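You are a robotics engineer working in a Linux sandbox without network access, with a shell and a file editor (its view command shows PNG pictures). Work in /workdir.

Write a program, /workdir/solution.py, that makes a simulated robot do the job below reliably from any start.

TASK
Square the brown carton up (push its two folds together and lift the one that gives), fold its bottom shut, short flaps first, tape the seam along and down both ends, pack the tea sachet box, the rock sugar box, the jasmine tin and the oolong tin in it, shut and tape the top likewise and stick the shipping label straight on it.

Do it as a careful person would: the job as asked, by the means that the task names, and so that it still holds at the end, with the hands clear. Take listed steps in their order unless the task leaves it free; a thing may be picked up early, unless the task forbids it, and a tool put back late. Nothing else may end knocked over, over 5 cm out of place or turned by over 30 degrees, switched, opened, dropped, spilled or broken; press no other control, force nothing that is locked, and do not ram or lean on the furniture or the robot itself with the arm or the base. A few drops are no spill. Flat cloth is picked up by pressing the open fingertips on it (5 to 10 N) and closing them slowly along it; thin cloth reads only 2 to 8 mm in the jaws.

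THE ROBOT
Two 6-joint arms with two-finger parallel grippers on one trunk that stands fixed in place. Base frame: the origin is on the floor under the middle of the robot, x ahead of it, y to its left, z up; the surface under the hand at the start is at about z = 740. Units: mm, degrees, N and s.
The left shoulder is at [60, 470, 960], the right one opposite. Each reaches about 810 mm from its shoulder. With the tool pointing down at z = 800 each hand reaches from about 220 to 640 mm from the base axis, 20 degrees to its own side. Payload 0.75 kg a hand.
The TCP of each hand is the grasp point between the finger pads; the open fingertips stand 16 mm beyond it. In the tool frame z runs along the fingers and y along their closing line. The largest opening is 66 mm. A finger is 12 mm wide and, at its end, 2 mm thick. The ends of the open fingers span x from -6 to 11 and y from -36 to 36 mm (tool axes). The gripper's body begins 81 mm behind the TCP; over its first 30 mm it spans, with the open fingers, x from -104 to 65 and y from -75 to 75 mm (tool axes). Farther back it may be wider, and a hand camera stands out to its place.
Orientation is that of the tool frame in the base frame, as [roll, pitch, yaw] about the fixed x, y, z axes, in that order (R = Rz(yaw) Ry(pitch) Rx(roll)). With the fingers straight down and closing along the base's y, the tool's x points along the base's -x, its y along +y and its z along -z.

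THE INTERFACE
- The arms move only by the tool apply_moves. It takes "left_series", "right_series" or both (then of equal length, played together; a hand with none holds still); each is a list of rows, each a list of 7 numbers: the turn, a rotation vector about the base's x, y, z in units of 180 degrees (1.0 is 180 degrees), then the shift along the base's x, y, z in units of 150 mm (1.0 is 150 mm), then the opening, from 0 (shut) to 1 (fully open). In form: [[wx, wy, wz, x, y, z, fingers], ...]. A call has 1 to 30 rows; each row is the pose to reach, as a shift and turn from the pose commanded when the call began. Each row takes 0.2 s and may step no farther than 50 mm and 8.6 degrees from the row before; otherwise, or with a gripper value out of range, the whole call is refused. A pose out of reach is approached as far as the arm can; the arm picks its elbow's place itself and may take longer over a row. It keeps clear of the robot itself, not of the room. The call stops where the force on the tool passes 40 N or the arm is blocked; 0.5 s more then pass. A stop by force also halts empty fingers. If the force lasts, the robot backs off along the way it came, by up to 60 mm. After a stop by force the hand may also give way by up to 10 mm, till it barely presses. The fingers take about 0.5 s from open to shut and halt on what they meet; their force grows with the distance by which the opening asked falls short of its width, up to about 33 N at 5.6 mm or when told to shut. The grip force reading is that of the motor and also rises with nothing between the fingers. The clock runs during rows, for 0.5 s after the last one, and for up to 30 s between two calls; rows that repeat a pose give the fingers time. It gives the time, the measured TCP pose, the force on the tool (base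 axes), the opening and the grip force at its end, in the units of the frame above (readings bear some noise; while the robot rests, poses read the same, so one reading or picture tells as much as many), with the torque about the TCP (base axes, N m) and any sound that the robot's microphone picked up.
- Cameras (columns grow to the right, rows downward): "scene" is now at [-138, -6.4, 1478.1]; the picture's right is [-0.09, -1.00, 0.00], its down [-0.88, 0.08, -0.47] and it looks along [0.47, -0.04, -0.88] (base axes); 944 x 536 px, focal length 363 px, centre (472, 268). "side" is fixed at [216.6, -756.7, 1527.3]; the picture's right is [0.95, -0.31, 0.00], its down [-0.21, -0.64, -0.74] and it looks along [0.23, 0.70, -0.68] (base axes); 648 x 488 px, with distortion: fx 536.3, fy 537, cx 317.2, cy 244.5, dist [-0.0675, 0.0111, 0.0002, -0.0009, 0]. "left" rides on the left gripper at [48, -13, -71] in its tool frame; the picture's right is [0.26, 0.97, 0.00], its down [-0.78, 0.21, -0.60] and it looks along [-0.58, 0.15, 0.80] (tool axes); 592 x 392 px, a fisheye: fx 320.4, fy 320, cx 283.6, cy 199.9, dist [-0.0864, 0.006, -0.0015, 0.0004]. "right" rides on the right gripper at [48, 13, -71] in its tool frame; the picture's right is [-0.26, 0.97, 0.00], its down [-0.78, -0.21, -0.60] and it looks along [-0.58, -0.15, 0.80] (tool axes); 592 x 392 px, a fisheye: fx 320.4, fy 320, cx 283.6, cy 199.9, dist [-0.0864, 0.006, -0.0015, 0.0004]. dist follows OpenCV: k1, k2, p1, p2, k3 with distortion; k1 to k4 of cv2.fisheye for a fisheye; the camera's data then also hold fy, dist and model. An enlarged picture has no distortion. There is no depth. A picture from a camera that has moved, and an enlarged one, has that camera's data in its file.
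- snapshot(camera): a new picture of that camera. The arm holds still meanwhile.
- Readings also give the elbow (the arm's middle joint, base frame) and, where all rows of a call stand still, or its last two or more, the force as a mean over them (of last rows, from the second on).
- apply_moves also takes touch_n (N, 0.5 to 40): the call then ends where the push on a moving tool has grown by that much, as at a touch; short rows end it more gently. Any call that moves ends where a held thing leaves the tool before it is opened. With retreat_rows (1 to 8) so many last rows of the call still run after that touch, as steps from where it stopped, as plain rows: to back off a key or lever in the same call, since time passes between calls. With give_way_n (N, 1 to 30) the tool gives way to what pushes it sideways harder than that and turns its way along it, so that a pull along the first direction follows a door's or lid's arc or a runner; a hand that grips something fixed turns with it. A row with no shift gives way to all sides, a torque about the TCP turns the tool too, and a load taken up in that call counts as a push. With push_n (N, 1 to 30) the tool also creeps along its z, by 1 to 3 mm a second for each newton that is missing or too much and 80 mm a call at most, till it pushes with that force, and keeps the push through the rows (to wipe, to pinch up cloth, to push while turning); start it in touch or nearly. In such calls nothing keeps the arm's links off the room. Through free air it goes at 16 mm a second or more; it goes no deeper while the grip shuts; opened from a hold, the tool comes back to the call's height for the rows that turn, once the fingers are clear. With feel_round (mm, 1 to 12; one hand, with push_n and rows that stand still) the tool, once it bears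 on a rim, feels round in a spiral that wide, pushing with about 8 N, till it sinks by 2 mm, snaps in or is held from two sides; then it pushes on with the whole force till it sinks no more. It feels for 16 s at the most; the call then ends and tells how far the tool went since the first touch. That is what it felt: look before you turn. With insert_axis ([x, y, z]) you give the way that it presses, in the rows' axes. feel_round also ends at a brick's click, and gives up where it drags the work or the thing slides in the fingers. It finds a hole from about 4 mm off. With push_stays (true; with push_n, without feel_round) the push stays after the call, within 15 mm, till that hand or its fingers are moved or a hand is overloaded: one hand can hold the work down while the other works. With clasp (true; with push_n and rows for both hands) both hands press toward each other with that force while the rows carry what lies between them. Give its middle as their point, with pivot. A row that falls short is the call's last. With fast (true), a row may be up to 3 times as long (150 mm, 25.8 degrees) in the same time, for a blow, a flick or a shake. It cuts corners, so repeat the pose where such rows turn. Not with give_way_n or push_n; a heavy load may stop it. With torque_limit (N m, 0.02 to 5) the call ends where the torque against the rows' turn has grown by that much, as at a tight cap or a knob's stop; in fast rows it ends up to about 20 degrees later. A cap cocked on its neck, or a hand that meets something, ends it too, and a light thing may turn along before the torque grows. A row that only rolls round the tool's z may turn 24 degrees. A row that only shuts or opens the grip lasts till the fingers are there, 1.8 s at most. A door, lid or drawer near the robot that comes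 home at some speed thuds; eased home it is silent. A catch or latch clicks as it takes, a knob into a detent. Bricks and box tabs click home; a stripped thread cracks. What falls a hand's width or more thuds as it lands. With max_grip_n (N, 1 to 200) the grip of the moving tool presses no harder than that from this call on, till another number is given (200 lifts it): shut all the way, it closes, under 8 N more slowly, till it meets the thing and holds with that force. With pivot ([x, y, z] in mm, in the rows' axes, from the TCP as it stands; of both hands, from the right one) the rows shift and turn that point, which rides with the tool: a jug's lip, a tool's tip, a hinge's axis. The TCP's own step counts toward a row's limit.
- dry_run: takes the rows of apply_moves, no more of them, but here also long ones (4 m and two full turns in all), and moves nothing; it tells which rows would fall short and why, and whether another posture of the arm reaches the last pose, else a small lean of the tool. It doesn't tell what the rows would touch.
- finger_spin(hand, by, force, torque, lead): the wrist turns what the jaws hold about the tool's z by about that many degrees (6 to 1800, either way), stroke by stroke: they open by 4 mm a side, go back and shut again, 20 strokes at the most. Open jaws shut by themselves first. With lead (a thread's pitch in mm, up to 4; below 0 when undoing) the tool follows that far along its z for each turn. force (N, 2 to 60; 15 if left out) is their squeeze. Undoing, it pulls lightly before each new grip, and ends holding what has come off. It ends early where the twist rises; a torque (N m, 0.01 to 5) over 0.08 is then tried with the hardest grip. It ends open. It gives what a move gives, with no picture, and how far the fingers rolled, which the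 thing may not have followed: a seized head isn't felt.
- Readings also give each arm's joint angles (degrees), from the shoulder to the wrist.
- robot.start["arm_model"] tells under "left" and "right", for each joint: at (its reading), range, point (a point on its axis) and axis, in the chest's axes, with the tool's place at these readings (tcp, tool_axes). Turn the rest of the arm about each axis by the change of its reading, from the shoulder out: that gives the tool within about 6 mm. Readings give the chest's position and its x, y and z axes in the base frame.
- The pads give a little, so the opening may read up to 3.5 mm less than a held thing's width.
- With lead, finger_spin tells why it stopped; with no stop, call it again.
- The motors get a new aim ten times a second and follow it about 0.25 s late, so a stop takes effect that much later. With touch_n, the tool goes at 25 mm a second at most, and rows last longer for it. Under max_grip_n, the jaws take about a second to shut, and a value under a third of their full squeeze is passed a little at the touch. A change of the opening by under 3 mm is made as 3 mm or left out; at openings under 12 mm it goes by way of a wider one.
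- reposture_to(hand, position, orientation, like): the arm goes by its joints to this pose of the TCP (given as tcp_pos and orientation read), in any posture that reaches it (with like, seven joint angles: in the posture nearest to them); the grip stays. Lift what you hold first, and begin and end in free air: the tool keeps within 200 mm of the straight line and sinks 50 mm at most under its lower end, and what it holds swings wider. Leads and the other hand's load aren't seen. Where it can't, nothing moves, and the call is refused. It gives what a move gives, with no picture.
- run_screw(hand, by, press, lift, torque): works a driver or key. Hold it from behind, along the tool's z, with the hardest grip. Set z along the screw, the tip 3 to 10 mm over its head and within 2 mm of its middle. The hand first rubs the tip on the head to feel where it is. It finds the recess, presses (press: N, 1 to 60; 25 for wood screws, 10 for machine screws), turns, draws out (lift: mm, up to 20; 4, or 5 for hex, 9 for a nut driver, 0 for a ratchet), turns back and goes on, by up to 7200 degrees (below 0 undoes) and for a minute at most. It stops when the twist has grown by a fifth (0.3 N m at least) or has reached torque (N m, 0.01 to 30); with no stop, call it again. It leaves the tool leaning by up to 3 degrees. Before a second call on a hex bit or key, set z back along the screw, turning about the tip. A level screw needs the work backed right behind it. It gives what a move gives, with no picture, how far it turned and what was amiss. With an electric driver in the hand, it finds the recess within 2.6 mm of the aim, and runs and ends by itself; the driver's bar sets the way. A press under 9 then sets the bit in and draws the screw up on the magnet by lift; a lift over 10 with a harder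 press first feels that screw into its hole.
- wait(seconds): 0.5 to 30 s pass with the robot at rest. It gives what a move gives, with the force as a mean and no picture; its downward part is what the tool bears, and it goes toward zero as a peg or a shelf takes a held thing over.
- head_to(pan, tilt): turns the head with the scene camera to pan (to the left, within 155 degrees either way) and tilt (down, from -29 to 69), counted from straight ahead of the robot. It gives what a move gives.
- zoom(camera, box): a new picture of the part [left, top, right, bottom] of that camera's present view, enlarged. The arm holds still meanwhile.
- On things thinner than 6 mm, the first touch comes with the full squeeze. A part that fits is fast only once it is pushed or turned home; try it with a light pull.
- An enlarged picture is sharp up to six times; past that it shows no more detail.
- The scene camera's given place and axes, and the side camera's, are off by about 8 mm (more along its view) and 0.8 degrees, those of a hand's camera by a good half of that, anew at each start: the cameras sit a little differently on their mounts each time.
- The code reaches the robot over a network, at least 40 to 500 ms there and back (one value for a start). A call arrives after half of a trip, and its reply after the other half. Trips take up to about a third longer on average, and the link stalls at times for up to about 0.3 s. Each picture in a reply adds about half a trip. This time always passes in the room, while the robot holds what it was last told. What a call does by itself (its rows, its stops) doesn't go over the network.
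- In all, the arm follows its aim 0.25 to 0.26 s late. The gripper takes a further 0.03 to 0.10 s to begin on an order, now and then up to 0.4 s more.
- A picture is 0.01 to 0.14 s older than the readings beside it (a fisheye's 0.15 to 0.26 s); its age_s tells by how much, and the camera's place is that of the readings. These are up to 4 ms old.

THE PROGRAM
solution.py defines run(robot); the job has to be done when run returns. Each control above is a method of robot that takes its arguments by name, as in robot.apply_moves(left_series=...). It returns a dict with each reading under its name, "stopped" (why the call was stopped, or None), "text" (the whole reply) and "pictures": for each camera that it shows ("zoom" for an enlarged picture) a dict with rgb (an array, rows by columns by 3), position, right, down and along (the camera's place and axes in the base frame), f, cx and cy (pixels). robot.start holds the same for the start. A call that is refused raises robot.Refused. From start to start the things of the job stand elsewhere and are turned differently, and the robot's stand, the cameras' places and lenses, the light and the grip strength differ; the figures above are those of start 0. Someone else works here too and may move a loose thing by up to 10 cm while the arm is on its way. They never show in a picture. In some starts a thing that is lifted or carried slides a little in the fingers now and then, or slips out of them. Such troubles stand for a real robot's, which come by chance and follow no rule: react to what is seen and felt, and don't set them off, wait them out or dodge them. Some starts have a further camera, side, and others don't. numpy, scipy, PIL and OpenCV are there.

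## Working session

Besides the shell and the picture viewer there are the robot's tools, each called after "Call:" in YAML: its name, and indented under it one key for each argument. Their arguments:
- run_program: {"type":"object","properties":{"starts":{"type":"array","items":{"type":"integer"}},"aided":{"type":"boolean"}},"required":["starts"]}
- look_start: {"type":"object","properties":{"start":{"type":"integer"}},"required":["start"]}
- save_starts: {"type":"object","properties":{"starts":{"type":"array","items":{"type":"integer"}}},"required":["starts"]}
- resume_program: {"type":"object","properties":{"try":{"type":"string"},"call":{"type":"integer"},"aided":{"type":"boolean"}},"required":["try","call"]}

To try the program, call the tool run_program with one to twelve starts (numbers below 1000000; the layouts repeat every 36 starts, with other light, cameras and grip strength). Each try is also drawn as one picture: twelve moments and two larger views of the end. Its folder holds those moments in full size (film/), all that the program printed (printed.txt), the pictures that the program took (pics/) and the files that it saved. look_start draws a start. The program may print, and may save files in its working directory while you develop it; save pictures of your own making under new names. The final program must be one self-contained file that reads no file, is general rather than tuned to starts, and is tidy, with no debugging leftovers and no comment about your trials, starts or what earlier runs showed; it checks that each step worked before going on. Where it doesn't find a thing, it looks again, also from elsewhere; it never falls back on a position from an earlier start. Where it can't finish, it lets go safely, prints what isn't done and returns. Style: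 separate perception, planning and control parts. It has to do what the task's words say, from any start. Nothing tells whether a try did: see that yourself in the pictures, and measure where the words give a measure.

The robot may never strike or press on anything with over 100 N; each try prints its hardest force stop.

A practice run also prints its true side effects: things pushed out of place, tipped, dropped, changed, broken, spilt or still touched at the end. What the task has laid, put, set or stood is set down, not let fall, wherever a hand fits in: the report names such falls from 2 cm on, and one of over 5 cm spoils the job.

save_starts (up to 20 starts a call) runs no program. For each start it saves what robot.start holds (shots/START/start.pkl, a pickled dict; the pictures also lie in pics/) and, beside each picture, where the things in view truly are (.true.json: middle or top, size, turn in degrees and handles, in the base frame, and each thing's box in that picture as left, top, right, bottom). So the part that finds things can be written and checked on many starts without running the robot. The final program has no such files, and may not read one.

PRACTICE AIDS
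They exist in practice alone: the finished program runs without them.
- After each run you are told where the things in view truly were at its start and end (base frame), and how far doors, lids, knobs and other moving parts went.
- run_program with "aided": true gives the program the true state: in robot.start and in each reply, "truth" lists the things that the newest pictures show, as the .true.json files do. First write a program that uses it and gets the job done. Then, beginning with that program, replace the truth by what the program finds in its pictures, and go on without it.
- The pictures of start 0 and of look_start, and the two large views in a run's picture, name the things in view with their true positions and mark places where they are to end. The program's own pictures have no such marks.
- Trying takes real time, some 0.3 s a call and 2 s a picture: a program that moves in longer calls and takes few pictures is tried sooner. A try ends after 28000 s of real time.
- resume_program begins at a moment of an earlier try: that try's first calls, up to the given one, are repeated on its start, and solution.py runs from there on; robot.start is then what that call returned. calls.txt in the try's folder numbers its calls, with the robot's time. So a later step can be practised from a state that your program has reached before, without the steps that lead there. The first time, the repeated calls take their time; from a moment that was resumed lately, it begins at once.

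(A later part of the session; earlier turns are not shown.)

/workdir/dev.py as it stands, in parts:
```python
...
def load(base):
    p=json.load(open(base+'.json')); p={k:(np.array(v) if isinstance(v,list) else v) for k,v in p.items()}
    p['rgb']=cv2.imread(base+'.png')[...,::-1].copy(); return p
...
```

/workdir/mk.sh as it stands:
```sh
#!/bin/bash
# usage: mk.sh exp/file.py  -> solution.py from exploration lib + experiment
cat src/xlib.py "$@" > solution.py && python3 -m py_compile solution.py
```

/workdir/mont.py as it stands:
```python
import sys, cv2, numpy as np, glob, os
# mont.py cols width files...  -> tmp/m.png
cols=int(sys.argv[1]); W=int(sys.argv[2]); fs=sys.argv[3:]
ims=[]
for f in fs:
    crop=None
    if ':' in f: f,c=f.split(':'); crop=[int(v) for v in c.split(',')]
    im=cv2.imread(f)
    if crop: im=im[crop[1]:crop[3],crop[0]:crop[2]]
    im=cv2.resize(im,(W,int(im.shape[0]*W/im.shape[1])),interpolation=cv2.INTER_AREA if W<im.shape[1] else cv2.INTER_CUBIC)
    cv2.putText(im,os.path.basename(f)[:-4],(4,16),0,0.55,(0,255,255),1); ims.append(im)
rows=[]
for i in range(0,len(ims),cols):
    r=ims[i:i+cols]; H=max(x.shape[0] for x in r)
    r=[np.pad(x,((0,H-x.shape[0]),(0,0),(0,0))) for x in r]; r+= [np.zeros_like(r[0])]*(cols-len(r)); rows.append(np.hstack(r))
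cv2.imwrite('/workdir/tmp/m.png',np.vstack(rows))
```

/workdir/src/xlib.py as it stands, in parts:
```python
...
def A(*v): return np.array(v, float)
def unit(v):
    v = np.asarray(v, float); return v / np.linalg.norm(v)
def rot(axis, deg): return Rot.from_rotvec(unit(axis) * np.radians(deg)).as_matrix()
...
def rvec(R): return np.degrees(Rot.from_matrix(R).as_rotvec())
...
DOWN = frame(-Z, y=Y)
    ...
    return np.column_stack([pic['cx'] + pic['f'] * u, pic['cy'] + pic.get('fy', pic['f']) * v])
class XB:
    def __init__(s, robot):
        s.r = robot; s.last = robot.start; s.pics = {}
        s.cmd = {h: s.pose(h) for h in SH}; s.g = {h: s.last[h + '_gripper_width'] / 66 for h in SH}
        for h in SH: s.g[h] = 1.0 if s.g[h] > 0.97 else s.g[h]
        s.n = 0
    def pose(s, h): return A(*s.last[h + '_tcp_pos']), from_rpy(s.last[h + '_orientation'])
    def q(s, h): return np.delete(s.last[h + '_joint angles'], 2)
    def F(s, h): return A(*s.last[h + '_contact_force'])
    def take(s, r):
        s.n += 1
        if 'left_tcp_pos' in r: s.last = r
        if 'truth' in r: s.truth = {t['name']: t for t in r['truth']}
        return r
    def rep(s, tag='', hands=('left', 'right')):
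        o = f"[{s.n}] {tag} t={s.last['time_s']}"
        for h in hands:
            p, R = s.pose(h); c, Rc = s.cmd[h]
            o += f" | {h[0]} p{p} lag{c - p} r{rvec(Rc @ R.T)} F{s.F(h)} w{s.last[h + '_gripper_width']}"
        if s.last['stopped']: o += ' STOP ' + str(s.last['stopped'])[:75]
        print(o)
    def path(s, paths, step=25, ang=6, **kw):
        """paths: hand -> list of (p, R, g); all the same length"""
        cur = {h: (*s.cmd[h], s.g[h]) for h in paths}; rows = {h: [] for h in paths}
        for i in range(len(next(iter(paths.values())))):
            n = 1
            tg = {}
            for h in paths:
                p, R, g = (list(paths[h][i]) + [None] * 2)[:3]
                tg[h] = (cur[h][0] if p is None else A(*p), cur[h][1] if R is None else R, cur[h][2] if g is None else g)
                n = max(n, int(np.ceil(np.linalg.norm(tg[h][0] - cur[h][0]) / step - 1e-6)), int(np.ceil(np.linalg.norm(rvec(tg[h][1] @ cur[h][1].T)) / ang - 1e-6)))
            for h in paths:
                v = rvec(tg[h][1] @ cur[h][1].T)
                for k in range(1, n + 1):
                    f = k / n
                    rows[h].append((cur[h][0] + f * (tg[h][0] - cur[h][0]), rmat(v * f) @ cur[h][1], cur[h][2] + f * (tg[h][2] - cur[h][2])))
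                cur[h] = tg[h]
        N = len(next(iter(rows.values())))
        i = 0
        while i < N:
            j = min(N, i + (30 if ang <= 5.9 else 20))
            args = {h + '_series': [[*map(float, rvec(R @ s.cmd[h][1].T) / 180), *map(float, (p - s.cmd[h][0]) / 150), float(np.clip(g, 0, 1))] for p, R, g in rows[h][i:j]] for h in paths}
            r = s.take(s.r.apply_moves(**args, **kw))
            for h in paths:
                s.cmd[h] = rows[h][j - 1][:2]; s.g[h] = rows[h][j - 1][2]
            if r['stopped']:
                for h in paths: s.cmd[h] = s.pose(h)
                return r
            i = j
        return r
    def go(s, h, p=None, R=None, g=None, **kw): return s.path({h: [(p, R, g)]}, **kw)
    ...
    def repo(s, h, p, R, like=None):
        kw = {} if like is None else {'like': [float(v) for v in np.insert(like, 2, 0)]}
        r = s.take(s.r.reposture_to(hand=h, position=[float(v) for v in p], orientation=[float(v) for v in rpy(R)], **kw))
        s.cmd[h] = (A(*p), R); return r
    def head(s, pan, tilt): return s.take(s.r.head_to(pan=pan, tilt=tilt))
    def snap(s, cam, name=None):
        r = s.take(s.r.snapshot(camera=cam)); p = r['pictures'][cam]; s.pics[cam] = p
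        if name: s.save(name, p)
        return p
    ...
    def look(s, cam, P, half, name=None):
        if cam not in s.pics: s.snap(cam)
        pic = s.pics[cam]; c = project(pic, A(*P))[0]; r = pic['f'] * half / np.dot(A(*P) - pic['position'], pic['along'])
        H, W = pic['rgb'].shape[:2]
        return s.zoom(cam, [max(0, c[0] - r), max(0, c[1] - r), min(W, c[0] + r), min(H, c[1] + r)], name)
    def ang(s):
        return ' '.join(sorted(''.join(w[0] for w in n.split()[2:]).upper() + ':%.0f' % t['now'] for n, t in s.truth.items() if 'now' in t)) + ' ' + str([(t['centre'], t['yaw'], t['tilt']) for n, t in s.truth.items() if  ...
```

Call:
run_program:
  starts: [5]
  aided: true

```text
start 5: the program ran to its end; ended at 14 s after 11 calls; force stops 1, the hardest at 42 N; side effects: parcel is still touched; parcel back is still touched; parcel left is still touched; picture: runs/007_start5/film.png
truly, at the start (base frame, mm): brown carton middle [380.0, 45.0, 742.0], turned -90.0 degrees; tea sachet box middle [346.0, 427.0, 761.0], turned 17.0 degrees; brown carton inside top [335.0, 45.0, 818.0], turned -90.0 degrees; rock sugar box middle [562.0, 319.0, 758.0], turned -14.0 degrees; jasmine tin middle [309.0, 283.0, 761.0], turned -109.0 degrees; oolong tin middle [415.0, 312.0, 761.0], turned -56.0 degrees; shipping label middle [535.0, -300.0, 815.0], turned -90.0 degrees; brown carton back wall middle [380.0, -105.0, 751.0], turned to 178.0 degrees (shut 90.0, open 0.0); brown carton back bottom flap middle [291.0, -105.0, 751.0], turned to 0.0 degrees (shut 90.0, open 0.0); brown carton right bottom flap middle [295.0, -140.0, 744.0], turned to -0.0 degrees (shut 90.0, open 0.0); brown carton back top flap middle [469.0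, -105.0, 751.0], turned to 0.0 degrees (shut 90.0, open 0.0); brown carton front bottom flap middle [291.0, 45.0, 742.0], turned to 0.0 degrees (shut 90.0, open 0.0); brown carton left wall middle [380.0, 80.0, 748.0], turned to 2.0 degrees (shut 90.0, open 0.0); brown carton left bottom flap middle [295.0, 80.0, 748.0], turned to 0.0 degrees (shut 90.0, open 0.0); brown carton front top flap middle [469.0, 45.0, 742.0], turned to 0.0 degrees (shut 90.0, open 0.0); brown carton left top flap middle [465.0, 80.0, 748.0], turned to 0.0 degrees (shut 90.0, open 0.0)
truly, at the end (base frame, mm): brown carton middle [383.0, 47.0, 742.0], turned -91.0 degrees; tea sachet box middle [346.0, 427.0, 761.0], turned 17.0 degrees; brown carton inside top [338.0, 47.0, 819.0], turned -91.0 degrees; rock sugar box middle [562.0, 319.0, 758.0], turned -14.0 degrees; jasmine tin middle [309.0, 283.0, 761.0], turned -109.0 degrees; oolong tin middle [415.0, 312.0, 761.0], turned -56.0 degrees; shipping label middle [535.0, -300.0, 815.0], turned -90.0 degrees; brown carton left wall middle [383.0, 82.0, 748.0], turned to 2.0 degrees (shut 90.0, open 0.0); brown carton right wall middle [381.0, -138.0, 744.0], turned to 2.0 degrees (shut 90.0, open 0.0); brown carton right bottom flap middle [296.0, -137.0, 744.0], turned to -0.0 degrees (shut 90.0, open 0.0); brown carton left top flap middle [468.0, 81.0, 748.0], turned to 0.0 degrees (shut 90.0, open 0.0); brown carton left bottom flap middle [298.0, 83.0, 748.0], turned to 0.0 degrees (shut 90.0, open 0.0); brown carton back wall middle [382.0, -103.0, 751.0], turned to 178.0 degrees (shut 90.0, open 0.0); brown carton back bottom flap middle [293.0, -102.0, 751.0], turned to 0.0 degrees (shut 90.0, open 0.0); brown carton front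 top flap middle [472.0, 46.0, 742.0], turned to 0.1 degrees (shut 90.0, open 0.0); brown carton front bottom flap middle [294.0, 48.0, 742.0], turned to 0.0 degrees (shut 90.0, open 0.0)
truly, parts that move: brown carton back wall turns from 90 (shut) to 0 (open) degrees: 178 at the start, 178 to 178 on the way, 178 at the end; brown carton back bottom flap turns from 90 (shut) to 0 (open) degrees: 0 at the start, 0 to 0 on the way, 0 at the end; brown carton right bottom flap turns from 90 (shut) to 0 (open) degrees: -0 at the start, -0 to -0 on the way, -0 at the end; brown carton back top flap turns from 90 (shut) to 0 (open) degrees: 0 at the start, 0 to 0 on the way, 0 at the end; brown carton front bottom flap turns from 90 (shut) to 0 (open) degrees: 0 at the start, 0 to 0 on the way, 0 at the end; brown carton left wall turns from 90 (shut) to 0 (open) degrees: 2 at the start, 2 to 2 on the way, 2 at the end; brown carton left bottom flap turns from 90 (shut) to 0 (open) degrees: 0 at the start, 0 to 0 on the way, 0 at the end; brown carton front top flap turns from 90 (shut) to 0 (open) degrees: 0 at the start, 0 to 0.1 on the way, 0.1 at the end
[3] above t=4.6 | l p[376.5 185.  801.7] lag[ 3.5 -5.  -1.7] r[-0.3  0.2 -0.3] F[-2.7  3.   1.3] w0.0 | r p[ 379.7 -239.4  813. ] lag[  0.3  -0.6 -13. ] r[-1.1  0.8 -0. ] F[1.4 0.1 1.6] w0.0
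[4] down t=6.0 | l p[378.1 182.9 758.1] lag[ 3.9 -2.9 -6.1] r[-0.   0.3 -0.1] F[-8.3 10.6 15.3] w0.0 | r p[ 379.1 -240.4  757.7] lag[  2.9   0.4 -12.7] r[-1.2  0.5  0.1] F[-6.9 -5.3 11.4] w0.0
[6] 15 t=8.0 | l p[382.3 174.2 758.6] lag[-0.3 -9.2 -6.6] r[-0.1  0.5 -0.4] F[-8.8 16.3 19.4] w0.0 | r p[ 380.5 -234.8  758. ] lag[  1.5   9.8 -11. ] r[-0.8  0.2  0.9] F[-3.6 -6.6  4.2] w0.0
2.0 BBF:0 BTF:0 BW:178 FBF:0 FTF:0 LBF:0 LTF:0 LW:2 RBF:-0 [([380.0, 45.0, 742.0], -90.0, 0)]
[7] 25 t=9.4 | l p[384.9 164.6 758.6] lag[-2.9 -9.6 -6.6] r[-0.1  0.7 -0.6] F[-2.8  8.9  7.5] w0.0 | r p[ 381.9 -225.6  758.3] lag[  0.1  10.6 -11.3] r[-0.8  0.4  1.1] F[-2.5 -7.3  6.5] w0.0
2.0 BBF:0 BTF:0 BW:178 FBF:0 FTF:0 LBF:0 LTF:0 LW:2 RBF:-0 [([380.0, 45.0, 742.0], -90.0, 0)]
[10] 30 t=11.8 | l p[385.3 163.1 758.6] lag[ -3.3 -13.1  -6.6] r[-0.3  0.4 -1.2] F[-8.  19.3 17.2] w0.0 | r p[ 381.8 -224.   758.1] lag[  0.2  14.  -11.1] r[-0.6  0.4  1.1] F[-10.2 -19.9  16.9] w0.0
2.0 BBF:0 BTF:0 BW:178 FBF:0 FTF:0 LBF:0 LTF:0 LW:2 RBF:-0 [([380.0, 46.0, 742.0], -90.0, 0)]
[11] 35 t=13.0 | l p[385.9 162.7 758.4] lag[ -3.9 -17.7  -6.4] r[-0.6  0.1 -1.3] F[-10.7  27.4  21.6] w0.0 | r p[ 381.9 -223.6  758.1] lag[  0.1  18.6 -11.1] r[-0.3  0.2  1.1] F[-13.4 -28.   23.2] w0.0
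2.0 BBF:0 BTF:0 BW:178 FBF:0 FTF:0 LBF:0 LTF:0 LW:2 RBF:-0 [([381.0, 46.0, 742.0], -90.0, 0)]
[12] 40 t=14.1 | l p[388.7 164.3 758.8] lag[0. 0. 0.] r[0. 0. 0.] F[1.4 2.4 4.1] w0.0 | r p[ 382.6 -223.5  759.3] lag[0. 0. 0.] r[0. 0. 0.] F[ 0.6 -1.7 -1.3] w0.0 STOP stopped in row 2 (right hand): the force on the tool passed its limit at 42
2.0 BBF:0 BTF:0 BW:178 FBF:0 FTF:0 LBF:0 LTF:0 LW:2 RBF:-0 [([383.0, 47.0, 742.0], -91.0, 0)]
```

```bash
cd /workdir; cat > exp/e5.py << 'EOF'
def run(robot):
    b = XB(robot); b.take(robot.start)
    b.head(0, 52); b.snap('scene')
    def W(): return b.truth['brown carton back wall']['now']
    for name, tl, tr in (('A', 22, 22), ('C', 5, 5), ('B', 36, 36)):
        c = b.truth['brown carton left wall']['centre']; x = c[0]; yl = c[1] + 75; yr = yl - 370
        RL = rot(X, -tl) @ DOWN; RR = rot(X, tr) @ DOWN
        sl, sr = 16 * np.sin(np.radians(tl)), 16 * np.sin(np.radians(tr))
        zl, zr = 743.5 + 16 * np.cos(np.radians(tl)), 744 + 16 * np.cos(np.radians(tr))
        b.path({'left': [((x, yl + sl + 15, 790), RL, 0)], 'right': [((x, yr - sr - 15, 790), RR, 0)]})
        L = A(x, yl + sl + 15, zl + 5); Rr = A(x, yr - sr - 15, zr + 3)
        b.path({'left': [(L, RL, 0)], 'right': [(Rr, RR, 0)]})
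        for k in range(2):
            L[2] += zl - b.pose('left')[0][2]; Rr[2] += zr - b.pose('right')[0][2]
            L[0] += x - b.pose('left')[0][0]; Rr[0] += x - b.pose('right')[0][0]
            b.path({'left': [(L, RL, 0)], 'right': [(Rr, RR, 0)]})
        b.rep(name)
        for dy, dz in ((20, 0), (10, 3), (5, 10), (3, 10), (3, 8), (3, 0), (2, 0), (2, 0)):
            L[1] -= dy; Rr[1] += dy; Rr[2] += dz
            b.path({'left': [(L, RL, 0)] * 2, 'right': [(Rr, RR, 0)] * 2}, step=8); b.rep(name); print('   ', W(), b.truth['brown carton back wall']['centre'])
            if b.last['stopped'] or W() < 175: break
        b.look('scene', (380, yl, 750), 40, 'zl' + name); b.look('scene', (380, yr, 760), 40, 'zr' + name)
        if W() < 175: return
        pl, pr = b.pose('left')[0], b.pose('right')[0]
        b.path({'left': [(pl + A(0, 20, 0), RL, 0)], 'right': [((pr[0], pr[1] - 25, zr), RR, 0)]})
EOF
./mk.sh exp/e5.py
```

```text
(no output)
```

Call:
run_program:
  starts: [5]
  aided: true

```text
start 5: the program ran to its end; ended at 50 s after 39 calls; force stops 2, the hardest at 40 N; side effects: parcel is still touched; parcel label is still touched; picture: runs/008_start5/film.png
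truly, at the start (base frame, mm): brown carton middle [380.0, 45.0, 742.0], turned -90.0 degrees; tea sachet box middle [346.0, 427.0, 761.0], turned 17.0 degrees; brown carton inside top [335.0, 45.0, 818.0], turned -90.0 degrees; rock sugar box middle [562.0, 319.0, 758.0], turned -14.0 degrees; jasmine tin middle [309.0, 283.0, 761.0], turned -109.0 degrees; oolong tin middle [415.0, 312.0, 761.0], turned -56.0 degrees; shipping label middle [535.0, -300.0, 815.0], turned -90.0 degrees; brown carton back wall middle [380.0, -105.0, 751.0], turned to 178.0 degrees (shut 90.0, open 0.0); brown carton back bottom flap middle [291.0, -105.0, 751.0], turned to 0.0 degrees (shut 90.0, open 0.0); brown carton right bottom flap middle [295.0, -140.0, 744.0], turned to -0.0 degrees (shut 90.0, open 0.0); brown carton back top flap middle [469.0, -105.0, 751.0], turned to 0.0 degrees (shut 90.0, open 0.0); brown carton front bottom flap middle [291.0, 45.0, 742.0], turned to 0.0 degrees (shut 90.0, open 0.0); brown carton left wall middle [380.0, 80.0, 748.0], turned to 2.0 degrees (shut 90.0, open 0.0); brown carton left bottom flap middle [295.0, 80.0, 748.0], turned to 0.0 degrees (shut 90.0, open 0.0); brown carton front top flap middle [469.0, 45.0, 742.0], turned to 0.0 degrees (shut 90.0, open 0.0); brown carton left top flap middle [465.0, 80.0, 748.0], turned to 0.0 degrees (shut 90.0, open 0.0)
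truly, at the end (base frame, mm): brown carton middle [400.0, 52.0, 743.0], turned -96.0 degrees; tea sachet box middle [346.0, 427.0, 761.0], turned 17.0 degrees; brown carton inside top [356.0, 56.0, 819.0], turned -96.0 degrees; rock sugar box middle [562.0, 319.0, 758.0], turned -14.0 degrees; jasmine tin middle [309.0, 283.0, 761.0], turned -109.0 degrees; oolong tin middle [415.0, 312.0, 761.0], turned -56.0 degrees; shipping label middle [535.0, -300.0, 815.0], turned -90.0 degrees; brown carton left wall middle [403.0, 87.0, 749.0], turned to 2.0 degrees (shut 90.0, open 0.0); brown carton left bottom flap middle [319.0, 96.0, 749.0], turned to 0.0 degrees (shut 90.0, open 0.0); brown carton right wall middle [381.0, -132.0, 744.0], turned to 2.0 degrees (shut 90.0, open 0.0); brown carton left top flap middle [488.0, 78.0, 749.0], turned to 0.0 degrees (shut 90.0, open 0.0); brown carton front bottom flap middle [311.0, 61.0, 743.0], turned to 0.1 degrees (shut 90.0, open 0.0); brown carton front top flap middle [488.0, 43.0, 742.0], turned to 0.1 degrees (shut 90.0, open 0.0); brown carton back wall middle [384.0, -97.0, 751.0], turned to 178.0 degrees (shut 90.0, open 0.0); brown carton back top flap middle [473.0, -106.0, 751.0], turned to 0.0 degrees (shut 90.0, open 0.0); brown carton right bottom flap middle [296.0, -123.0, 744.0], turned to 0.0 degrees (shut 90.0, open 0.0)
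truly, parts that move: brown carton back wall turns from 90 (shut) to 0 (open) degrees: 178 at the start, 178 to 178 on the way, 178 at the end; brown carton back bottom flap turns from 90 (shut) to 0 (open) degrees: 0 at the start, 0 to 0 on the way, 0 at the end; brown carton right bottom flap turns from 90 (shut) to 0 (open) degrees: -0 at the start, -0 to -0 on the way, 0 at the end; brown carton back top flap turns from 90 (shut) to 0 (open) degrees: 0 at the start, 0 to 0 on the way, 0 at the end; brown carton front bottom flap turns from 90 (shut) to 0 (open) degrees: 0 at the start, 0 to 0.1 on the way, 0.1 at the end; brown carton left wall turns from 90 (shut) to 0 (open) degrees: 2 at the start, 2 to 2.1 on the way, 2 at the end; brown carton left bottom flap turns from 90 (shut) to 0 (open) degrees: 0 at the start, 0 to 0 on the way, 0 at the end; brown carton front top flap turns from 90 (shut) to 0 (open) degrees: 0 at the start, 0 to 0.1 on the way, 0.1 at the end
C t=26.2 | l p[389.7 150.2 758.4] lag[-0.6 -2.8 -4.1] r[0.2 0.4 0. ] F[-3.9  5.4  2.6] w0.0 | r p[ 386.9 -222.8  758.6] lag[-1.5  7.4 -4.4] r[-0.   0.   0.4] F[-4.6 -9.5  7.1] w0.0
    178.0 [381.0, -110.0, 751.0]
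[22] C t=27.6 | l p[392.3 150.3 758.4] lag[ -3.2 -12.9  -4.1] r[-0.8 -0.  -0.5] F[-7.4 16.8  8.5] w0.0 | r p[ 388.7 -221.4  758.6] lag[-3.3 16.  -1.4] r[ 0.8 -0.5  1. ] F[ -5.9 -18.    6.1] w0.0
    178.0 [384.0, -109.0, 751.0]
[23] C t=29.0 | l p[394.6 149.6 758.2] lag[ -5.5 -17.2  -3.9] r[-1.1 -0.  -0.8] F[-6.4 20.9 10. ] w0.0 | r p[ 388.4 -221.7  761.1] lag[-3.  21.3  6.1] r[ 1.7 -1.1  1.2] F[ -2.9 -19.1   0.5] w0.0
    178.0 [385.0, -110.0, 753.0]
[24] C t=30.4 | l p[396.5 148.7 758.2] lag[ -7.4 -19.3  -3.9] r[-1.4 -0.  -0.8] F[-7.3 23.  11.5] w0.0 | r p[ 386.  -222.   762.8] lag[-0.6 24.6 14.4] r[ 2.5 -1.9  1.2] F[ -2.1 -20.9  -1.6] w0.0
    178.0 [383.0, -110.0, 754.0]
[25] C t=31.9 | l p[397.7 147.7 757.9] lag[ -8.6 -21.3  -3.6] r[-1.6 -0.  -0.7] F[-6.8 25.9 12.7] w0.0 | r p[ 385.2 -222.2  764.8] lag[ 0.2 27.8 20.4] r[ 3.1 -2.5  1.3] F[ -1.1 -20.4  -2.5] w0.0
    178.0 [383.0, -111.0, 755.0]
[26] C t=33.1 | l p[398.6 147.6 757.9] lag[ -9.5 -24.2  -3.6] r[-1.8 -0.  -0.8] F[-8.1 26.4 13.4] w0.0 | r p[ 385.8 -222.   765.9] lag[-0.4 30.6 19.3] r[ 3.3 -2.4  1.5] F[ -2.3 -25.   -2.5] w0.0
    178.0 [384.0, -111.0, 756.0]
[27] C t=34.4 | l p[399.6 147.3 757.8] lag[-10.5 -25.9  -3.5] r[-2.1 -0.1 -0.8] F[-8.8 29.5 15.4] w0.0 | r p[ 387.5 -222.1  767.3] lag[-2.1 32.7 17.9] r[ 3.6 -2.3  1.5] F[ -2.4 -28.3  -0.6] w0.0
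    178.0 [386.0, -111.0, 757.0]
[28] C t=35.6 | l p[400.2 147.3 757.7] lag[-11.1 -27.9  -3.4] r[-2.3 -0.2 -0.9] F[-9.6 32.4 17.7] w0.0 | r p[ 388.6 -222.   768.3] lag[-3.2 34.6 16.9] r[ 3.7 -2.3  1.6] F[ -0.9 -29.2  -0.7] w0.0
    178.0 [387.0, -111.0, 758.0]
[35] B t=43.7 | l p[396.6 170.5 756.3] lag[ 0.1  1.9 -6.9] r[ 0.5  0.5 -0.3] F[0.4 1.4 2.3] w0.0 | r p[ 396.7 -243.9  756.3] lag[ 2.5 -2.5 -4.3] r[-0.3  0.1 -0. ] F[-3.6 -0.8  2.6] w0.0
[36] B t=45.4 | l p[403.5 164.6 755.8] lag[ -6.8 -12.2  -6.4] r[ 0.1  0.4 -1.4] F[-7.6 22.6 14.5] w0.0 | r p[ 402.3 -239.   755.1] lag[-3.1 12.6 -3.1] r[0.3 0.1 1.3] F[ -6.6 -19.5   9.3] w0.0
    178.0 [388.0, -111.0, 751.0]
[37] B t=46.9 | l p[407.9 163.  756.2] lag[0. 0. 0.] r[0. 0. 0.] F[-1.3  3.2  5.2] w0.0 | r p[ 406.7 -240.1  755. ] lag[0. 0. 0.] r[0. 0. 0.] F[-0.4 -2.2  0.7] w0.0 STOP stopped in row 3 (left hand): the force on the tool passed its limit at 40 
    178.0 [393.0, -112.0, 751.0]
```

```bash
cd /workdir; cat >> src/xlib.py << 'EOF'
import sys, atexit
def quiet():
    sys.stdout = open('log.txt', 'w', buffering=1)
EOF
cat > exp/e6.py << 'EOF'
def run(robot):
    quiet()
    b = XB(robot); b.take(robot.start)
    b.head(0, 52); b.snap('scene')
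    def W(): return b.truth['brown carton back wall']['now']
    tl = tr = 36
    RL = rot(X, -tl) @ DOWN; RR = rot(X, tr) @ DOWN
    for hl, hr in ((0.5, 8), (0.5, 6), (0.5, 10), (0.5, 4), (2, 7), (0, 9)):
        name = f'{hl}_{hr}'
        c = A(*b.truth['brown carton back wall']['pivot']); d = A(*b.truth['brown carton left wall']['pivot']); a = d + unit(d - c) * 150
        sl, sr = 16 * np.sin(np.radians(tl)), 16 * np.sin(np.radians(tr))
        TL = A(a[0], a[1] + sl + 14, 755.6 + hl); TR = A(c[0], c[1] - sr - 14, 755 + hr)
        L = TL + A(0, 0, 15); Rr = TR + A(0, 0, 15)
        b.path({'left': [(L, RL, 0)], 'right': [(Rr, RR, 0)]})
        for k in range(3):
            if k == 2: TL[1] -= 6; TR[1] += 6
            L += TL - b.pose('left')[0]; Rr += TR - b.pose('right')[0]
            b.path({'left': [(L, RL, 0)], 'right': [(Rr, RR, 0)]})
        b.rep(name)
        for k, (dy, dz) in enumerate(((12, 0), (6, 6), (4, 12), (2, 8))):
            L[1] -= dy; Rr[1] += dy; Rr[2] += dz; L[0] -= dy * 0.3; Rr[0] -= dy * 0.15
            b.path({'left': [(L, RL, 0)] * 2, 'right': [(Rr, RR, 0)] * 2}, step=8); 
            if k in (0, 3): b.rep(name); print('   ', W(), b.truth['brown carton back wall']['centre'])
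            if b.last['stopped'] or W() < 175: break
        b.look('scene', (380, a[1], 750), 40, 'zl' + name); b.look('scene', (380, c[1], 760), 40, 'zr' + name)
        if W() < 175: b.rep('OPEN'); return
        pl, pr = b.pose('left')[0], b.pose('right')[0]
        b.path({'left': [(pl + A(0, 15, 5), RL, 0)], 'right': [((pr[0], pr[1] - 20, 760), RR, 0)]})
EOF
./mk.sh exp/e6.py
```

```text
(no output)
```

Call:
run_program:
  starts: [5]
  aided: true

```text
start 5: the program ran to its end; ended at 78 s after 68 calls; force stops 0; side effects: parcel is still touched; parcel right is still touched; picture: runs/009_start5/film.png
truly, at the start (base frame, mm): brown carton middle [380.0, 45.0, 742.0], turned -90.0 degrees; tea sachet box middle [346.0, 427.0, 761.0], turned 17.0 degrees; brown carton inside top [335.0, 45.0, 818.0], turned -90.0 degrees; rock sugar box middle [562.0, 319.0, 758.0], turned -14.0 degrees; jasmine tin middle [309.0, 283.0, 761.0], turned -109.0 degrees; oolong tin middle [415.0, 312.0, 761.0], turned -56.0 degrees; shipping label middle [535.0, -300.0, 815.0], turned -90.0 degrees; brown carton back wall middle [380.0, -105.0, 751.0], turned to 178.0 degrees (shut 90.0, open 0.0); brown carton back bottom flap middle [291.0, -105.0, 751.0], turned to 0.0 degrees (shut 90.0, open 0.0); brown carton right bottom flap middle [295.0, -140.0, 744.0], turned to -0.0 degrees (shut 90.0, open 0.0); brown carton back top flap middle [469.0, -105.0, 751.0], turned to 0.0 degrees (shut 90.0, open 0.0); brown carton front bottom flap middle [291.0, 45.0, 742.0], turned to 0.0 degrees (shut 90.0, open 0.0); brown carton left wall middle [380.0, 80.0, 748.0], turned to 2.0 degrees (shut 90.0, open 0.0); brown carton left bottom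 flap middle [295.0, 80.0, 748.0], turned to 0.0 degrees (shut 90.0, open 0.0); brown carton front top flap middle [469.0, 45.0, 742.0], turned to 0.0 degrees (shut 90.0, open 0.0); brown carton left top flap middle [465.0, 80.0, 748.0], turned to 0.0 degrees (shut 90.0, open 0.0)
truly, at the end (base frame, mm): brown carton middle [348.0, 43.0, 752.0], turned -90.0 degrees; tea sachet box middle [346.0, 427.0, 761.0], turned 17.0 degrees; brown carton inside top [303.0, 44.0, 828.0], turned -90.0 degrees; rock sugar box middle [562.0, 319.0, 758.0], turned -14.0 degrees; jasmine tin middle [309.0, 283.0, 761.0], turned -109.0 degrees; oolong tin middle [415.0, 312.0, 761.0], turned -56.0 degrees; shipping label middle [535.0, -300.0, 815.0], turned -90.0 degrees; brown carton left wall middle [348.0, 78.0, 758.0], turned to 2.0 degrees (shut 90.0, open 0.0); brown carton right wall middle [349.0, -143.0, 758.0], turned to 2.0 degrees (shut 90.0, open 0.0); brown carton right bottom flap middle [264.0, -143.0, 758.0], turned to 0.4 degrees (shut 90.0, open 0.0); brown carton left bottom flap middle [263.0, 77.0, 757.0], turned to -0.1 degrees (shut 90.0, open 0.0); brown carton back wall middle [348.0, -107.0, 764.0], turned to 178.0 degrees (shut 90.0, open 0.0); brown carton left top flap middle [433.0, 78.0, 758.0], turned to -0.3 degrees (shut 90.0, open 0.0); brown carton back bottom flap middle [260.0, -108.0, 763.0], turned to 0.0 degrees (shut 90.0, open 0.0); brown carton front bottom flap middle [259.0, 42.0, 752.0], turned to 0.5 degrees (shut 90.0, open 0.0); brown carton front top flap middle [437.0, 43.0, 753.0], turned to 0.8 degrees (shut 90.0, open 0.0)
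truly, parts that move: brown carton back wall turns from 90 (shut) to 0 (open) degrees: 178 at the start, 176.1 to 178 on the way, 178 at the end; brown carton back bottom flap turns from 90 (shut) to 0 (open) degrees: 0 at the start, 0 to 0 on the way, 0 at the end; brown carton right bottom flap turns from 90 (shut) to 0 (open) degrees: -0 at the start, -0 to 0.4 on the way, 0.4 at the end; brown carton back top flap turns from 90 (shut) to 0 (open) degrees: 0 at the start, -0.2 to 0 on the way, -0.2 at the end; brown carton front bottom flap turns from 90 (shut) to 0 (open) degrees: 0 at the start, 0 to 0.5 on the way, 0.5 at the end; brown carton left wall turns from 90 (shut) to 0 (open) degrees: 2 at the start, 2 to 3.9 on the way, 2 at the end; brown carton left bottom flap turns from 90 (shut) to 0 (open) degrees: 0 at the start, -0.1 to 0 on the way, -0.1 at the end; brown carton front top flap turns from 90 (shut) to 0 (open) degrees: 0 at the start, 0 to 0.8 on the way, 0.8 at the end
```

```bash
cd /workdir; cat > last.sh << 'EOF'
#!/bin/bash
ls -d /workdir/runs/* | sort | tail -1
EOF
chmod +x last.sh; cat $(./last.sh)/log.txt | sed -e 's/ r\[[^]]*\]//g' -e 's/ w0.0//g'
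```

```text
[7] 0.5_8 t=8.9 | l p[381.7 174.3 756.7] lag[ 2.5 -3.3 -2.9] F[-1.9  1.6  1.9] | r p[ 380.3 -233.9  762.6] lag[ 4.5  3.5 -9.2] F[-2.6 -1.4  2.5]
[8] 0.5_8 t=10.3 | l p[381.9 171.7 755.6] lag[ -1.3 -12.7  -1.8] F[-4.6 16.9 14.3] | r p[ 381.8 -231.8  760.8] lag[ 1.2 13.4 -7.4] F[ -5.1 -15.3   6.8]
    178.0 [381.0, -104.0, 751.0]
[11] 0.5_8 t=14.6 | l p[385.3 169.4 755.6] lag[ -8.3 -22.4  -1.8] F[-6.3 30.  17. ] | r p[ 380.1 -231.9  767.2] lag[ 1.1 25.5 12.2] F[  2.1 -23.2  -3.1]
    176.1 [381.0, -106.0, 756.0]
[18] 0.5_6 t=21.2 | l p[380.5 184.4 757.1] lag[ 3.  -3.6 -2.9] F[-2.5  1.8  1.1] | r p[ 382.7 -223.   760.7] lag[ -1.3   1.  -12.2] F[1.4 0.  1.6]
[19] 0.5_6 t=22.6 | l p[381.2 181.8 755.4] lag[ -1.3 -13.   -1.2] F[-5.2 17.9 11.3] | r p[ 382.7 -222.3  758. ] lag[-3.1 12.3 -9.5] F[ -2.1 -13.7   6.8]
    178.0 [383.0, -93.0, 751.0]
[22] 0.5_6 t=27.0 | l p[384.  179.1 755.6] lag[ -7.7 -22.3  -1.4] F[-5.2 28.3 14.9] | r p[ 378.5 -222.5  763.5] lag[-0.7 24.5 11. ] F[  3.2 -21.2  -2.4]
    178.0 [381.0, -96.0, 754.0]
[29] 0.5_10 t=33.4 | l p[369.7 178.7 755.3] lag[ 11.6  20.5 -10.6] F[ -2.8 -22.9   2.5] | r p[ 371.9 -226.7  764.4] lag[ 10.1 -17.7 -15. ] F[-3.  23.1 -0.3]
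[30] 0.5_10 t=34.8 | l p[372.1 178.  754.5] lag[ 5.6  9.2 -9.8] F[-4.9 -6.  11.3] | r p[ 373.4 -226.6  761.9] lag[  6.8  -5.8 -12.5] F[-1.8  7.5  1.3]
    178.0 [373.0, -98.0, 754.0]
[33] 0.5_10 t=39.2 | l p[373.8 176.  754.4] lag[ 0.3 -0.8 -9.7] F[-6.2  9.  21.6] | r p[ 372.1 -226.7  770.2] lag[6.3 6.3 5.2] F[ 0.  -2.1 -3. ]
    178.0 [373.0, -100.0, 759.0]
[40] 0.5_4 t=45.5 | l p[365.5 177.3 756. ] lag[ 10.6  18.9 -10.9] F[ -3.6 -22.9   1. ] | r p[ 366.1 -228.9  759. ] lag[ 10.1 -16.3 -16.4] F[-1.4 22.7  0.8]
[41] 0.5_4 t=47.0 | l p[367.7 177.2 754.5] lag[ 4.8  7.  -9.4] F[-5.4 -3.8  9.2] | r p[ 367.4 -228.3  756.4] lag[  7.   -4.9 -13.8] F[-3.7  4.4  5.2]
    178.0 [368.0, -100.0, 751.0]
[44] 0.5_4 t=51.3 | l p[369.5 174.8 754.5] lag[-0.6 -2.6 -9.4] F[-6.4 11.  20.8] | r p[ 366.4 -228.6  763.6] lag[6.2 7.4 5. ] F[ 1.3 -5.  -3. ]
    178.0 [368.0, -101.0, 755.0]
[51] 2_7 t=57.8 | l p[360.1 173.5 757.8] lag[ 12.1  20.1 -10.2] F[ -3.6 -22.1   1. ] | r p[ 360.  -232.3  762. ] lag[  9.8 -15.8 -14.9] F[-1.4 23.2  1.3]
[52] 2_7 t=59.2 | l p[362.6 174.  755.3] lag[ 6.   7.6 -7.7] F[-1.9 -9.3  0.6] | r p[ 361.1 -231.5  759. ] lag[  6.9  -4.6 -11.9] F[-2.6  9.1  0.3]
    178.0 [362.0, -103.0, 753.0]
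[55] 2_7 t=63.4 | l p[363.3 172.3 754.5] lag[ 1.7 -2.7 -6.9] F[-6.5  8.5 14.9] | r p[ 359.2 -230.8  769.2] lag[7.  6.7 3.9] F[ 1.4 -3.  -3.6]
    178.0 [361.0, -104.0, 759.0]
[62] 0_9 t=69.9 | l p[354.  173.1 754.5] lag[ 10.3  18.5 -10.1] F[ -4.1 -21.7   1.7] | r p[ 353.8 -233.2  763.7] lag[  9.4 -15.7 -15. ] F[-1.7 23.  -0.1]
[63] 0_9 t=71.3 | l p[355.2 172.7 754.1] lag[ 5.5  6.9 -9.7] F[-4.9 -5.2 12.5] | r p[ 354.3 -233.   760.7] lag[  7.1  -3.9 -12. ] F[-2.4  8.4  1.2]
    178.0 [355.0, -104.0, 754.0]
[66] 0_9 t=75.7 | l p[356.6 170.2 754.2] lag[ 0.5 -2.6 -9.8] F[-6.7 12.8 21.7] | r p[ 353.2 -233.2  770.7] lag[6.4 8.3 4. ] F[ 1.7 -4.5 -3.2]
    178.0 [355.0, -106.0, 760.0]
```

```bash
cd /workdir/runs/009_start5; python3 ../../mont.py 4 330 zl0.5_8.png:200,0,750,536 zr0.5_8.png:200,0,750,536 zl0.5_6.png:200,0,750,536 zr0.5_6.png:200,0,750,536 zl0.5_4.png:200,0,750,536 zr0.5_4.png:200,0,750,536 zl0_9.png:200,0,750,536 zr0_9.png:200,0,750,536
```

```text
(no output)
```

View /workdir/tmp/m.png

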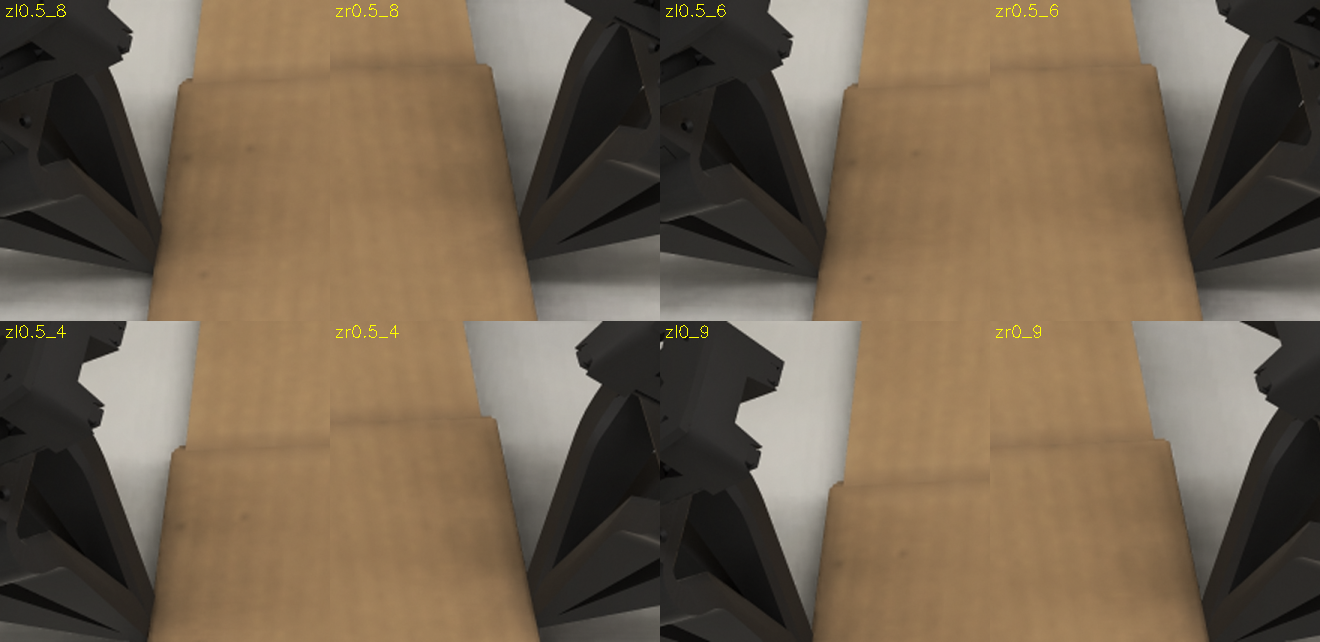

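```bash
cd /workdir; python3 - << 'EOF'
s=open('src/xlib.py').read()
s=s.replace("""        s.n = 0
""","""        s.n = 0; s.hist = {}
        if 'truth' in robot.start: s.truth = {t['name']: t for t in robot.start['truth']}
        if src:
            import pickle, glob
            s.hist = pickle.load(open(glob.glob('/workdir/runs/%03d_*/state.pkl' % src[0])[0], 'rb')); s.n = src[1]
            s.cmd, s.g, s.pics = s.hist[max(k for k in s.hist if k <= s.n)]; s.cmd = dict(s.cmd); s.g = dict(s.g); s.pics = dict(s.pics)
    def keep(s):
        import pickle
        s.hist[s.n] = (dict(s.cmd), dict(s.g), {}); pickle.dump(s.hist, open('state.pkl', 'wb'))
""")
s=s.replace("def __init__(s, robot):","def __init__(s, robot, src=None):")
s=s.replace("""                for h in paths: s.cmd[h] = s.pose(h)
                return r
""","""                for h in paths: s.cmd[h] = s.pose(h)
            s.keep()
            if r['stopped']: return r
""")
s=s.replace("s.cmd[h] = (A(*p), R); return r","s.cmd[h] = (A(*p), R); s.keep(); return r")
s=s.replace("""o += f" | {h[0]} p{p} lag{c - p} r{rvec(Rc @ R.T)} F{s.F(h)} w{s.last[h + '_gripper_width']}\"""","""o += f" | {h[0]} p{iv(p)} lag{iv(c - p)} r{np.linalg.norm(rvec(Rc @ R.T)):.0f} F{iv(s.F(h))} w{s.last[h + '_gripper_width']:.0f}\"""")
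s=s.replace("class XB:","def iv(v): return '(' + ','.join('%.0f' % x for x in v) + ')'\nclass XB:")
s=s.replace("""o = f"[{s.n}] {tag} t={s.last['time_s']}\"""","""o = f"[{s.n}] {tag}\"""")
open('src/xlib.py','w').write(s)
EOF
cat > exp/e7.py << 'EOF'
def run(robot):
    quiet()
    b = XB(robot); b.n = 10
    RL = rot(X, -36) @ DOWN; RR = rot(X, 36) @ DOWN
    b.cmd = {'left': (A(385.3 - 8.3, 169.4 - 22.4, 755.6 - 1.8), RL), 'right': (A(380.1 + 1.1, -231.9 + 25.5, 767.2 + 12.2), RR)}; b.g = {'left': 0, 'right': 0}
    b.snap('scene')
    C0 = b.cmd['right'][0].copy(); L0 = b.cmd['left'][0].copy()
    for th, rel in ((8, 0), (15, 2), (25, 8), (40, 12), (55, 15), (70, 15), (80, 15), (90, 15)):
        t, t0 = np.radians(th), np.radians(3.9)
        b.path({'right': [(C0 + A(0, 150 * (np.cos(t0) - np.cos(t)) - rel, 150 * (np.sin(t) - np.sin(t0))), RR, 0)], 'left': [(L0 + A(0, rel, 0), RL, 0)]}, step=8); b.rep(th); print('    ', b.ang())
    b.snap('scene', 's1'); b.snap('side', 'd1')
EOF
./mk.sh exp/e7.py
```

```text
(no output)
```

Call:
resume_program:
  try: "009_start5"
  call: 10
  aided: true

```text
start 5: the program ran to its end; ended at 29 s after 11 calls; force stops 0; side effects: parcel right is still touched; parcel back is still touched; parcel left is still touched; picture: runs/010_start5/film.png
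truly, at the start (base frame, mm): brown carton middle [380.0, 45.0, 742.0], turned -90.0 degrees; tea sachet box middle [346.0, 427.0, 761.0], turned 17.0 degrees; brown carton inside top [335.0, 45.0, 818.0], turned -90.0 degrees; rock sugar box middle [562.0, 319.0, 758.0], turned -14.0 degrees; jasmine tin middle [309.0, 283.0, 761.0], turned -109.0 degrees; oolong tin middle [415.0, 312.0, 761.0], turned -56.0 degrees; shipping label middle [535.0, -300.0, 815.0], turned -90.0 degrees; brown carton back wall middle [380.0, -105.0, 751.0], turned to 178.0 degrees (shut 90.0, open 0.0); brown carton back bottom flap middle [291.0, -105.0, 751.0], turned to 0.0 degrees (shut 90.0, open 0.0); brown carton right bottom flap middle [295.0, -140.0, 744.0], turned to -0.0 degrees (shut 90.0, open 0.0); brown carton back top flap middle [469.0, -105.0, 751.0], turned to 0.0 degrees (shut 90.0, open 0.0); brown carton front bottom flap middle [291.0, 45.0, 742.0], turned to 0.0 degrees (shut 90.0, open 0.0); brown carton left wall middle [380.0, 80.0, 748.0], turned to 2.0 degrees (shut 90.0, open 0.0); brown carton left bottom flap middle [295.0, 80.0, 748.0], turned to 0.0 degrees (shut 90.0, open 0.0); brown carton front top flap middle [469.0, 45.0, 742.0], turned to 0.0 degrees (shut 90.0, open 0.0); brown carton left top flap middle [465.0, 80.0, 748.0], turned to 0.0 degrees (shut 90.0, open 0.0)
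truly, at the end (base frame, mm): brown carton middle [383.0, 1.0, 751.0], turned -90.0 degrees; tea sachet box middle [346.0, 427.0, 761.0], turned 17.0 degrees; rock sugar box middle [562.0, 319.0, 758.0], turned -14.0 degrees; jasmine tin middle [309.0, 283.0, 761.0], turned -109.0 degrees; oolong tin middle [415.0, 312.0, 761.0], turned -56.0 degrees; shipping label middle [535.0, -300.0, 815.0], turned -90.0 degrees; brown carton left wall middle [384.0, 131.0, 823.0], turned to 102.7 degrees (shut 90.0, open 0.0); brown carton right wall middle [384.0, -92.0, 829.0], turned to 102.7 degrees (shut 90.0, open 0.0); brown carton left bottom flap middle [299.0, 131.0, 824.0], turned to 0.0 degrees (shut 90.0, open 0.0); brown carton left top flap middle [469.0, 131.0, 822.0], turned to 0.0 degrees (shut 90.0, open 0.0); brown carton right bottom flap middle [299.0, -92.0, 830.0], turned to -0.0 degrees (shut 90.0, open 0.0); brown carton back wall middle [385.0, 38.0, 900.0], turned to 77.3 degrees (shut 90.0, open 0.0); brown carton right top flap middle [469.0, -93.0, 828.0], turned to -0.0 degrees (shut 90.0, open 0.0); brown carton back bottom flap middle [296.0, 38.0, 901.0], turned to 0.0 degrees (shut 90.0, open 0.0); brown carton back top flap middle [474.0, 38.0, 900.0], turned to 0.0 degrees (shut 90.0, open 0.0); brown carton front bottom flap middle [294.0, 1.0, 752.0], turned to 0.1 degrees (shut 90.0, open 0.0)
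truly, parts that move: brown carton back wall turns from 90 (shut) to 0 (open) degrees: 178 at the start, 77.3 to 178 on the way, 77.3 at the end; brown carton back bottom flap turns from 90 (shut) to 0 (open) degrees: 0 at the start, 0 to 0 on the way, 0 at the end; brown carton right bottom flap turns from 90 (shut) to 0 (open) degrees: -0 at the start, -0 to -0 on the way, -0 at the end; brown carton back top flap turns from 90 (shut) to 0 (open) degrees: 0 at the start, 0 to 0 on the way, 0 at the end; brown carton front bottom flap turns from 90 (shut) to 0 (open) degrees: 0 at the start, 0 to 0.1 on the way, 0.1 at the end; brown carton left wall turns from 90 (shut) to 0 (open) degrees: 2 at the start, 2 to 102.7 on the way, 102.7 at the end; brown carton left bottom flap turns from 90 (shut) to 0 (open) degrees: 0 at the start, 0 to 0 on the way, 0 at the end; brown carton front top flap turns from 90 (shut) to 0 (open) degrees: 0 at the start, 0 to 0.1 on the way, 0.1 at the end
```

```bash
cd /workdir; cat $(./last.sh)/log.txt; tail -3 $(./last.sh)/calls.txt
```

```text
[12] 8 | l p(386,169,756) lag(-9,-22,-2) r2 F(-5,30,16) w0 | r p(381,-231,778) lag(1,26,13) r3 F(0,-23,-0) w0
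     BBF:0 BTF:0 BW:172 FBF:0 FTF:0 LBF:0 LTF:0 LW:8 RBF:-0 [([383.0, 44.0, 742.0], -91.0, 0)]
[13] 15 | l p(386,169,756) lag(-9,-20,-2) r2 F(-4,26,16) w0 | r p(380,-226,798) lag(1,23,10) r3 F(0,-20,1) w0
     BBF:0 BTF:0 BW:164 FBF:0 FTF:0 LBF:0 LTF:0 LW:16 RBF:-0 [([383.0, 43.0, 742.0], -91.0, 0)]
[14] 25 | l p(386,168,756) lag(-9,-13,-2) r2 F(2,14,5) w0 | r p(380,-216,826) lag(1,16,7) r2 F(0,-13,1) w0
     BBF:0 BTF:0 BW:153 FBF:0 FTF:0 LBF:0 LTF:0 LW:27 RBF:-0 [([383.0, 42.0, 742.0], -91.0, 0)]
[15] 40 | l p(386,168,756) lag(-9,-9,-2) r2 F(4,8,5) w0 | r p(379,-194,860) lag(2,10,5) r2 F(-1,-7,0) w0
     BBF:0 BTF:0 BW:138 FBF:0 FTF:0 LBF:0 LTF:0 LW:42 RBF:-0 [([383.0, 41.0, 742.0], -91.0, 0)]
[16] 55 | l p(385,168,756) lag(-8,-6,-2) r2 F(5,2,4) w0 | r p(380,-166,885) lag(2,8,7) r2 F(-0,-5,-0) w0
     BBF:0 BTF:0 BW:124 FBF:0 FTF:0 LBF:0 LTF:0 LW:56 RBF:-0 [([383.0, 40.0, 742.0], -91.0, 0)]
[17] 70 | l p(385,168,756) lag(-8,-6,-2) r2 F(6,2,3) w0 | r p(380,-130,912) lag(1,7,-1) r1 F(-3,-3,0) w0
     BBF:0 BTF:0 BW:110 FBF:0 FTF:0 LBF:0 LTF:0 LW:70 RBF:-0 [([383.0, 39.0, 746.0], -91.0, 1)]
[18] 80 | l p(385,168,756) lag(-8,-6,-2) r2 F(5,2,3) w0 | r p(381,-104,922) lag(0,6,-5) r1 F(-4,-4,1) w0
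     BBF:0 BTF:0 BW:101 FBF:0 FTF:0 LBF:0 LTF:0 LW:79 RBF:-0 [([383.0, 39.0, 748.0], -91.0, 2)]
[19] 90 | l p(384,168,756) lag(-8,-6,-2) r2 F(5,4,3) w0 | r p(383,-82,924) lag(-2,10,-5) r1 F(-4,-9,0) w0
     BBF:0 BTF:0 BW:78 FBF:0 FTF:0 LBF:0 LTF:0 LW:102 RBF:-0 [([383.0, 2.0, 751.0], -90.0, 2)]
19 28.3 s apply_moves
20 28.6 s snapshot
21 29.2 s snapshot
```

```bash
cd /workdir/runs/010_start5; python3 ../../mont.py 2 640 s1.png:250,100,700,400 d1.png
```

```text
(no output)
```

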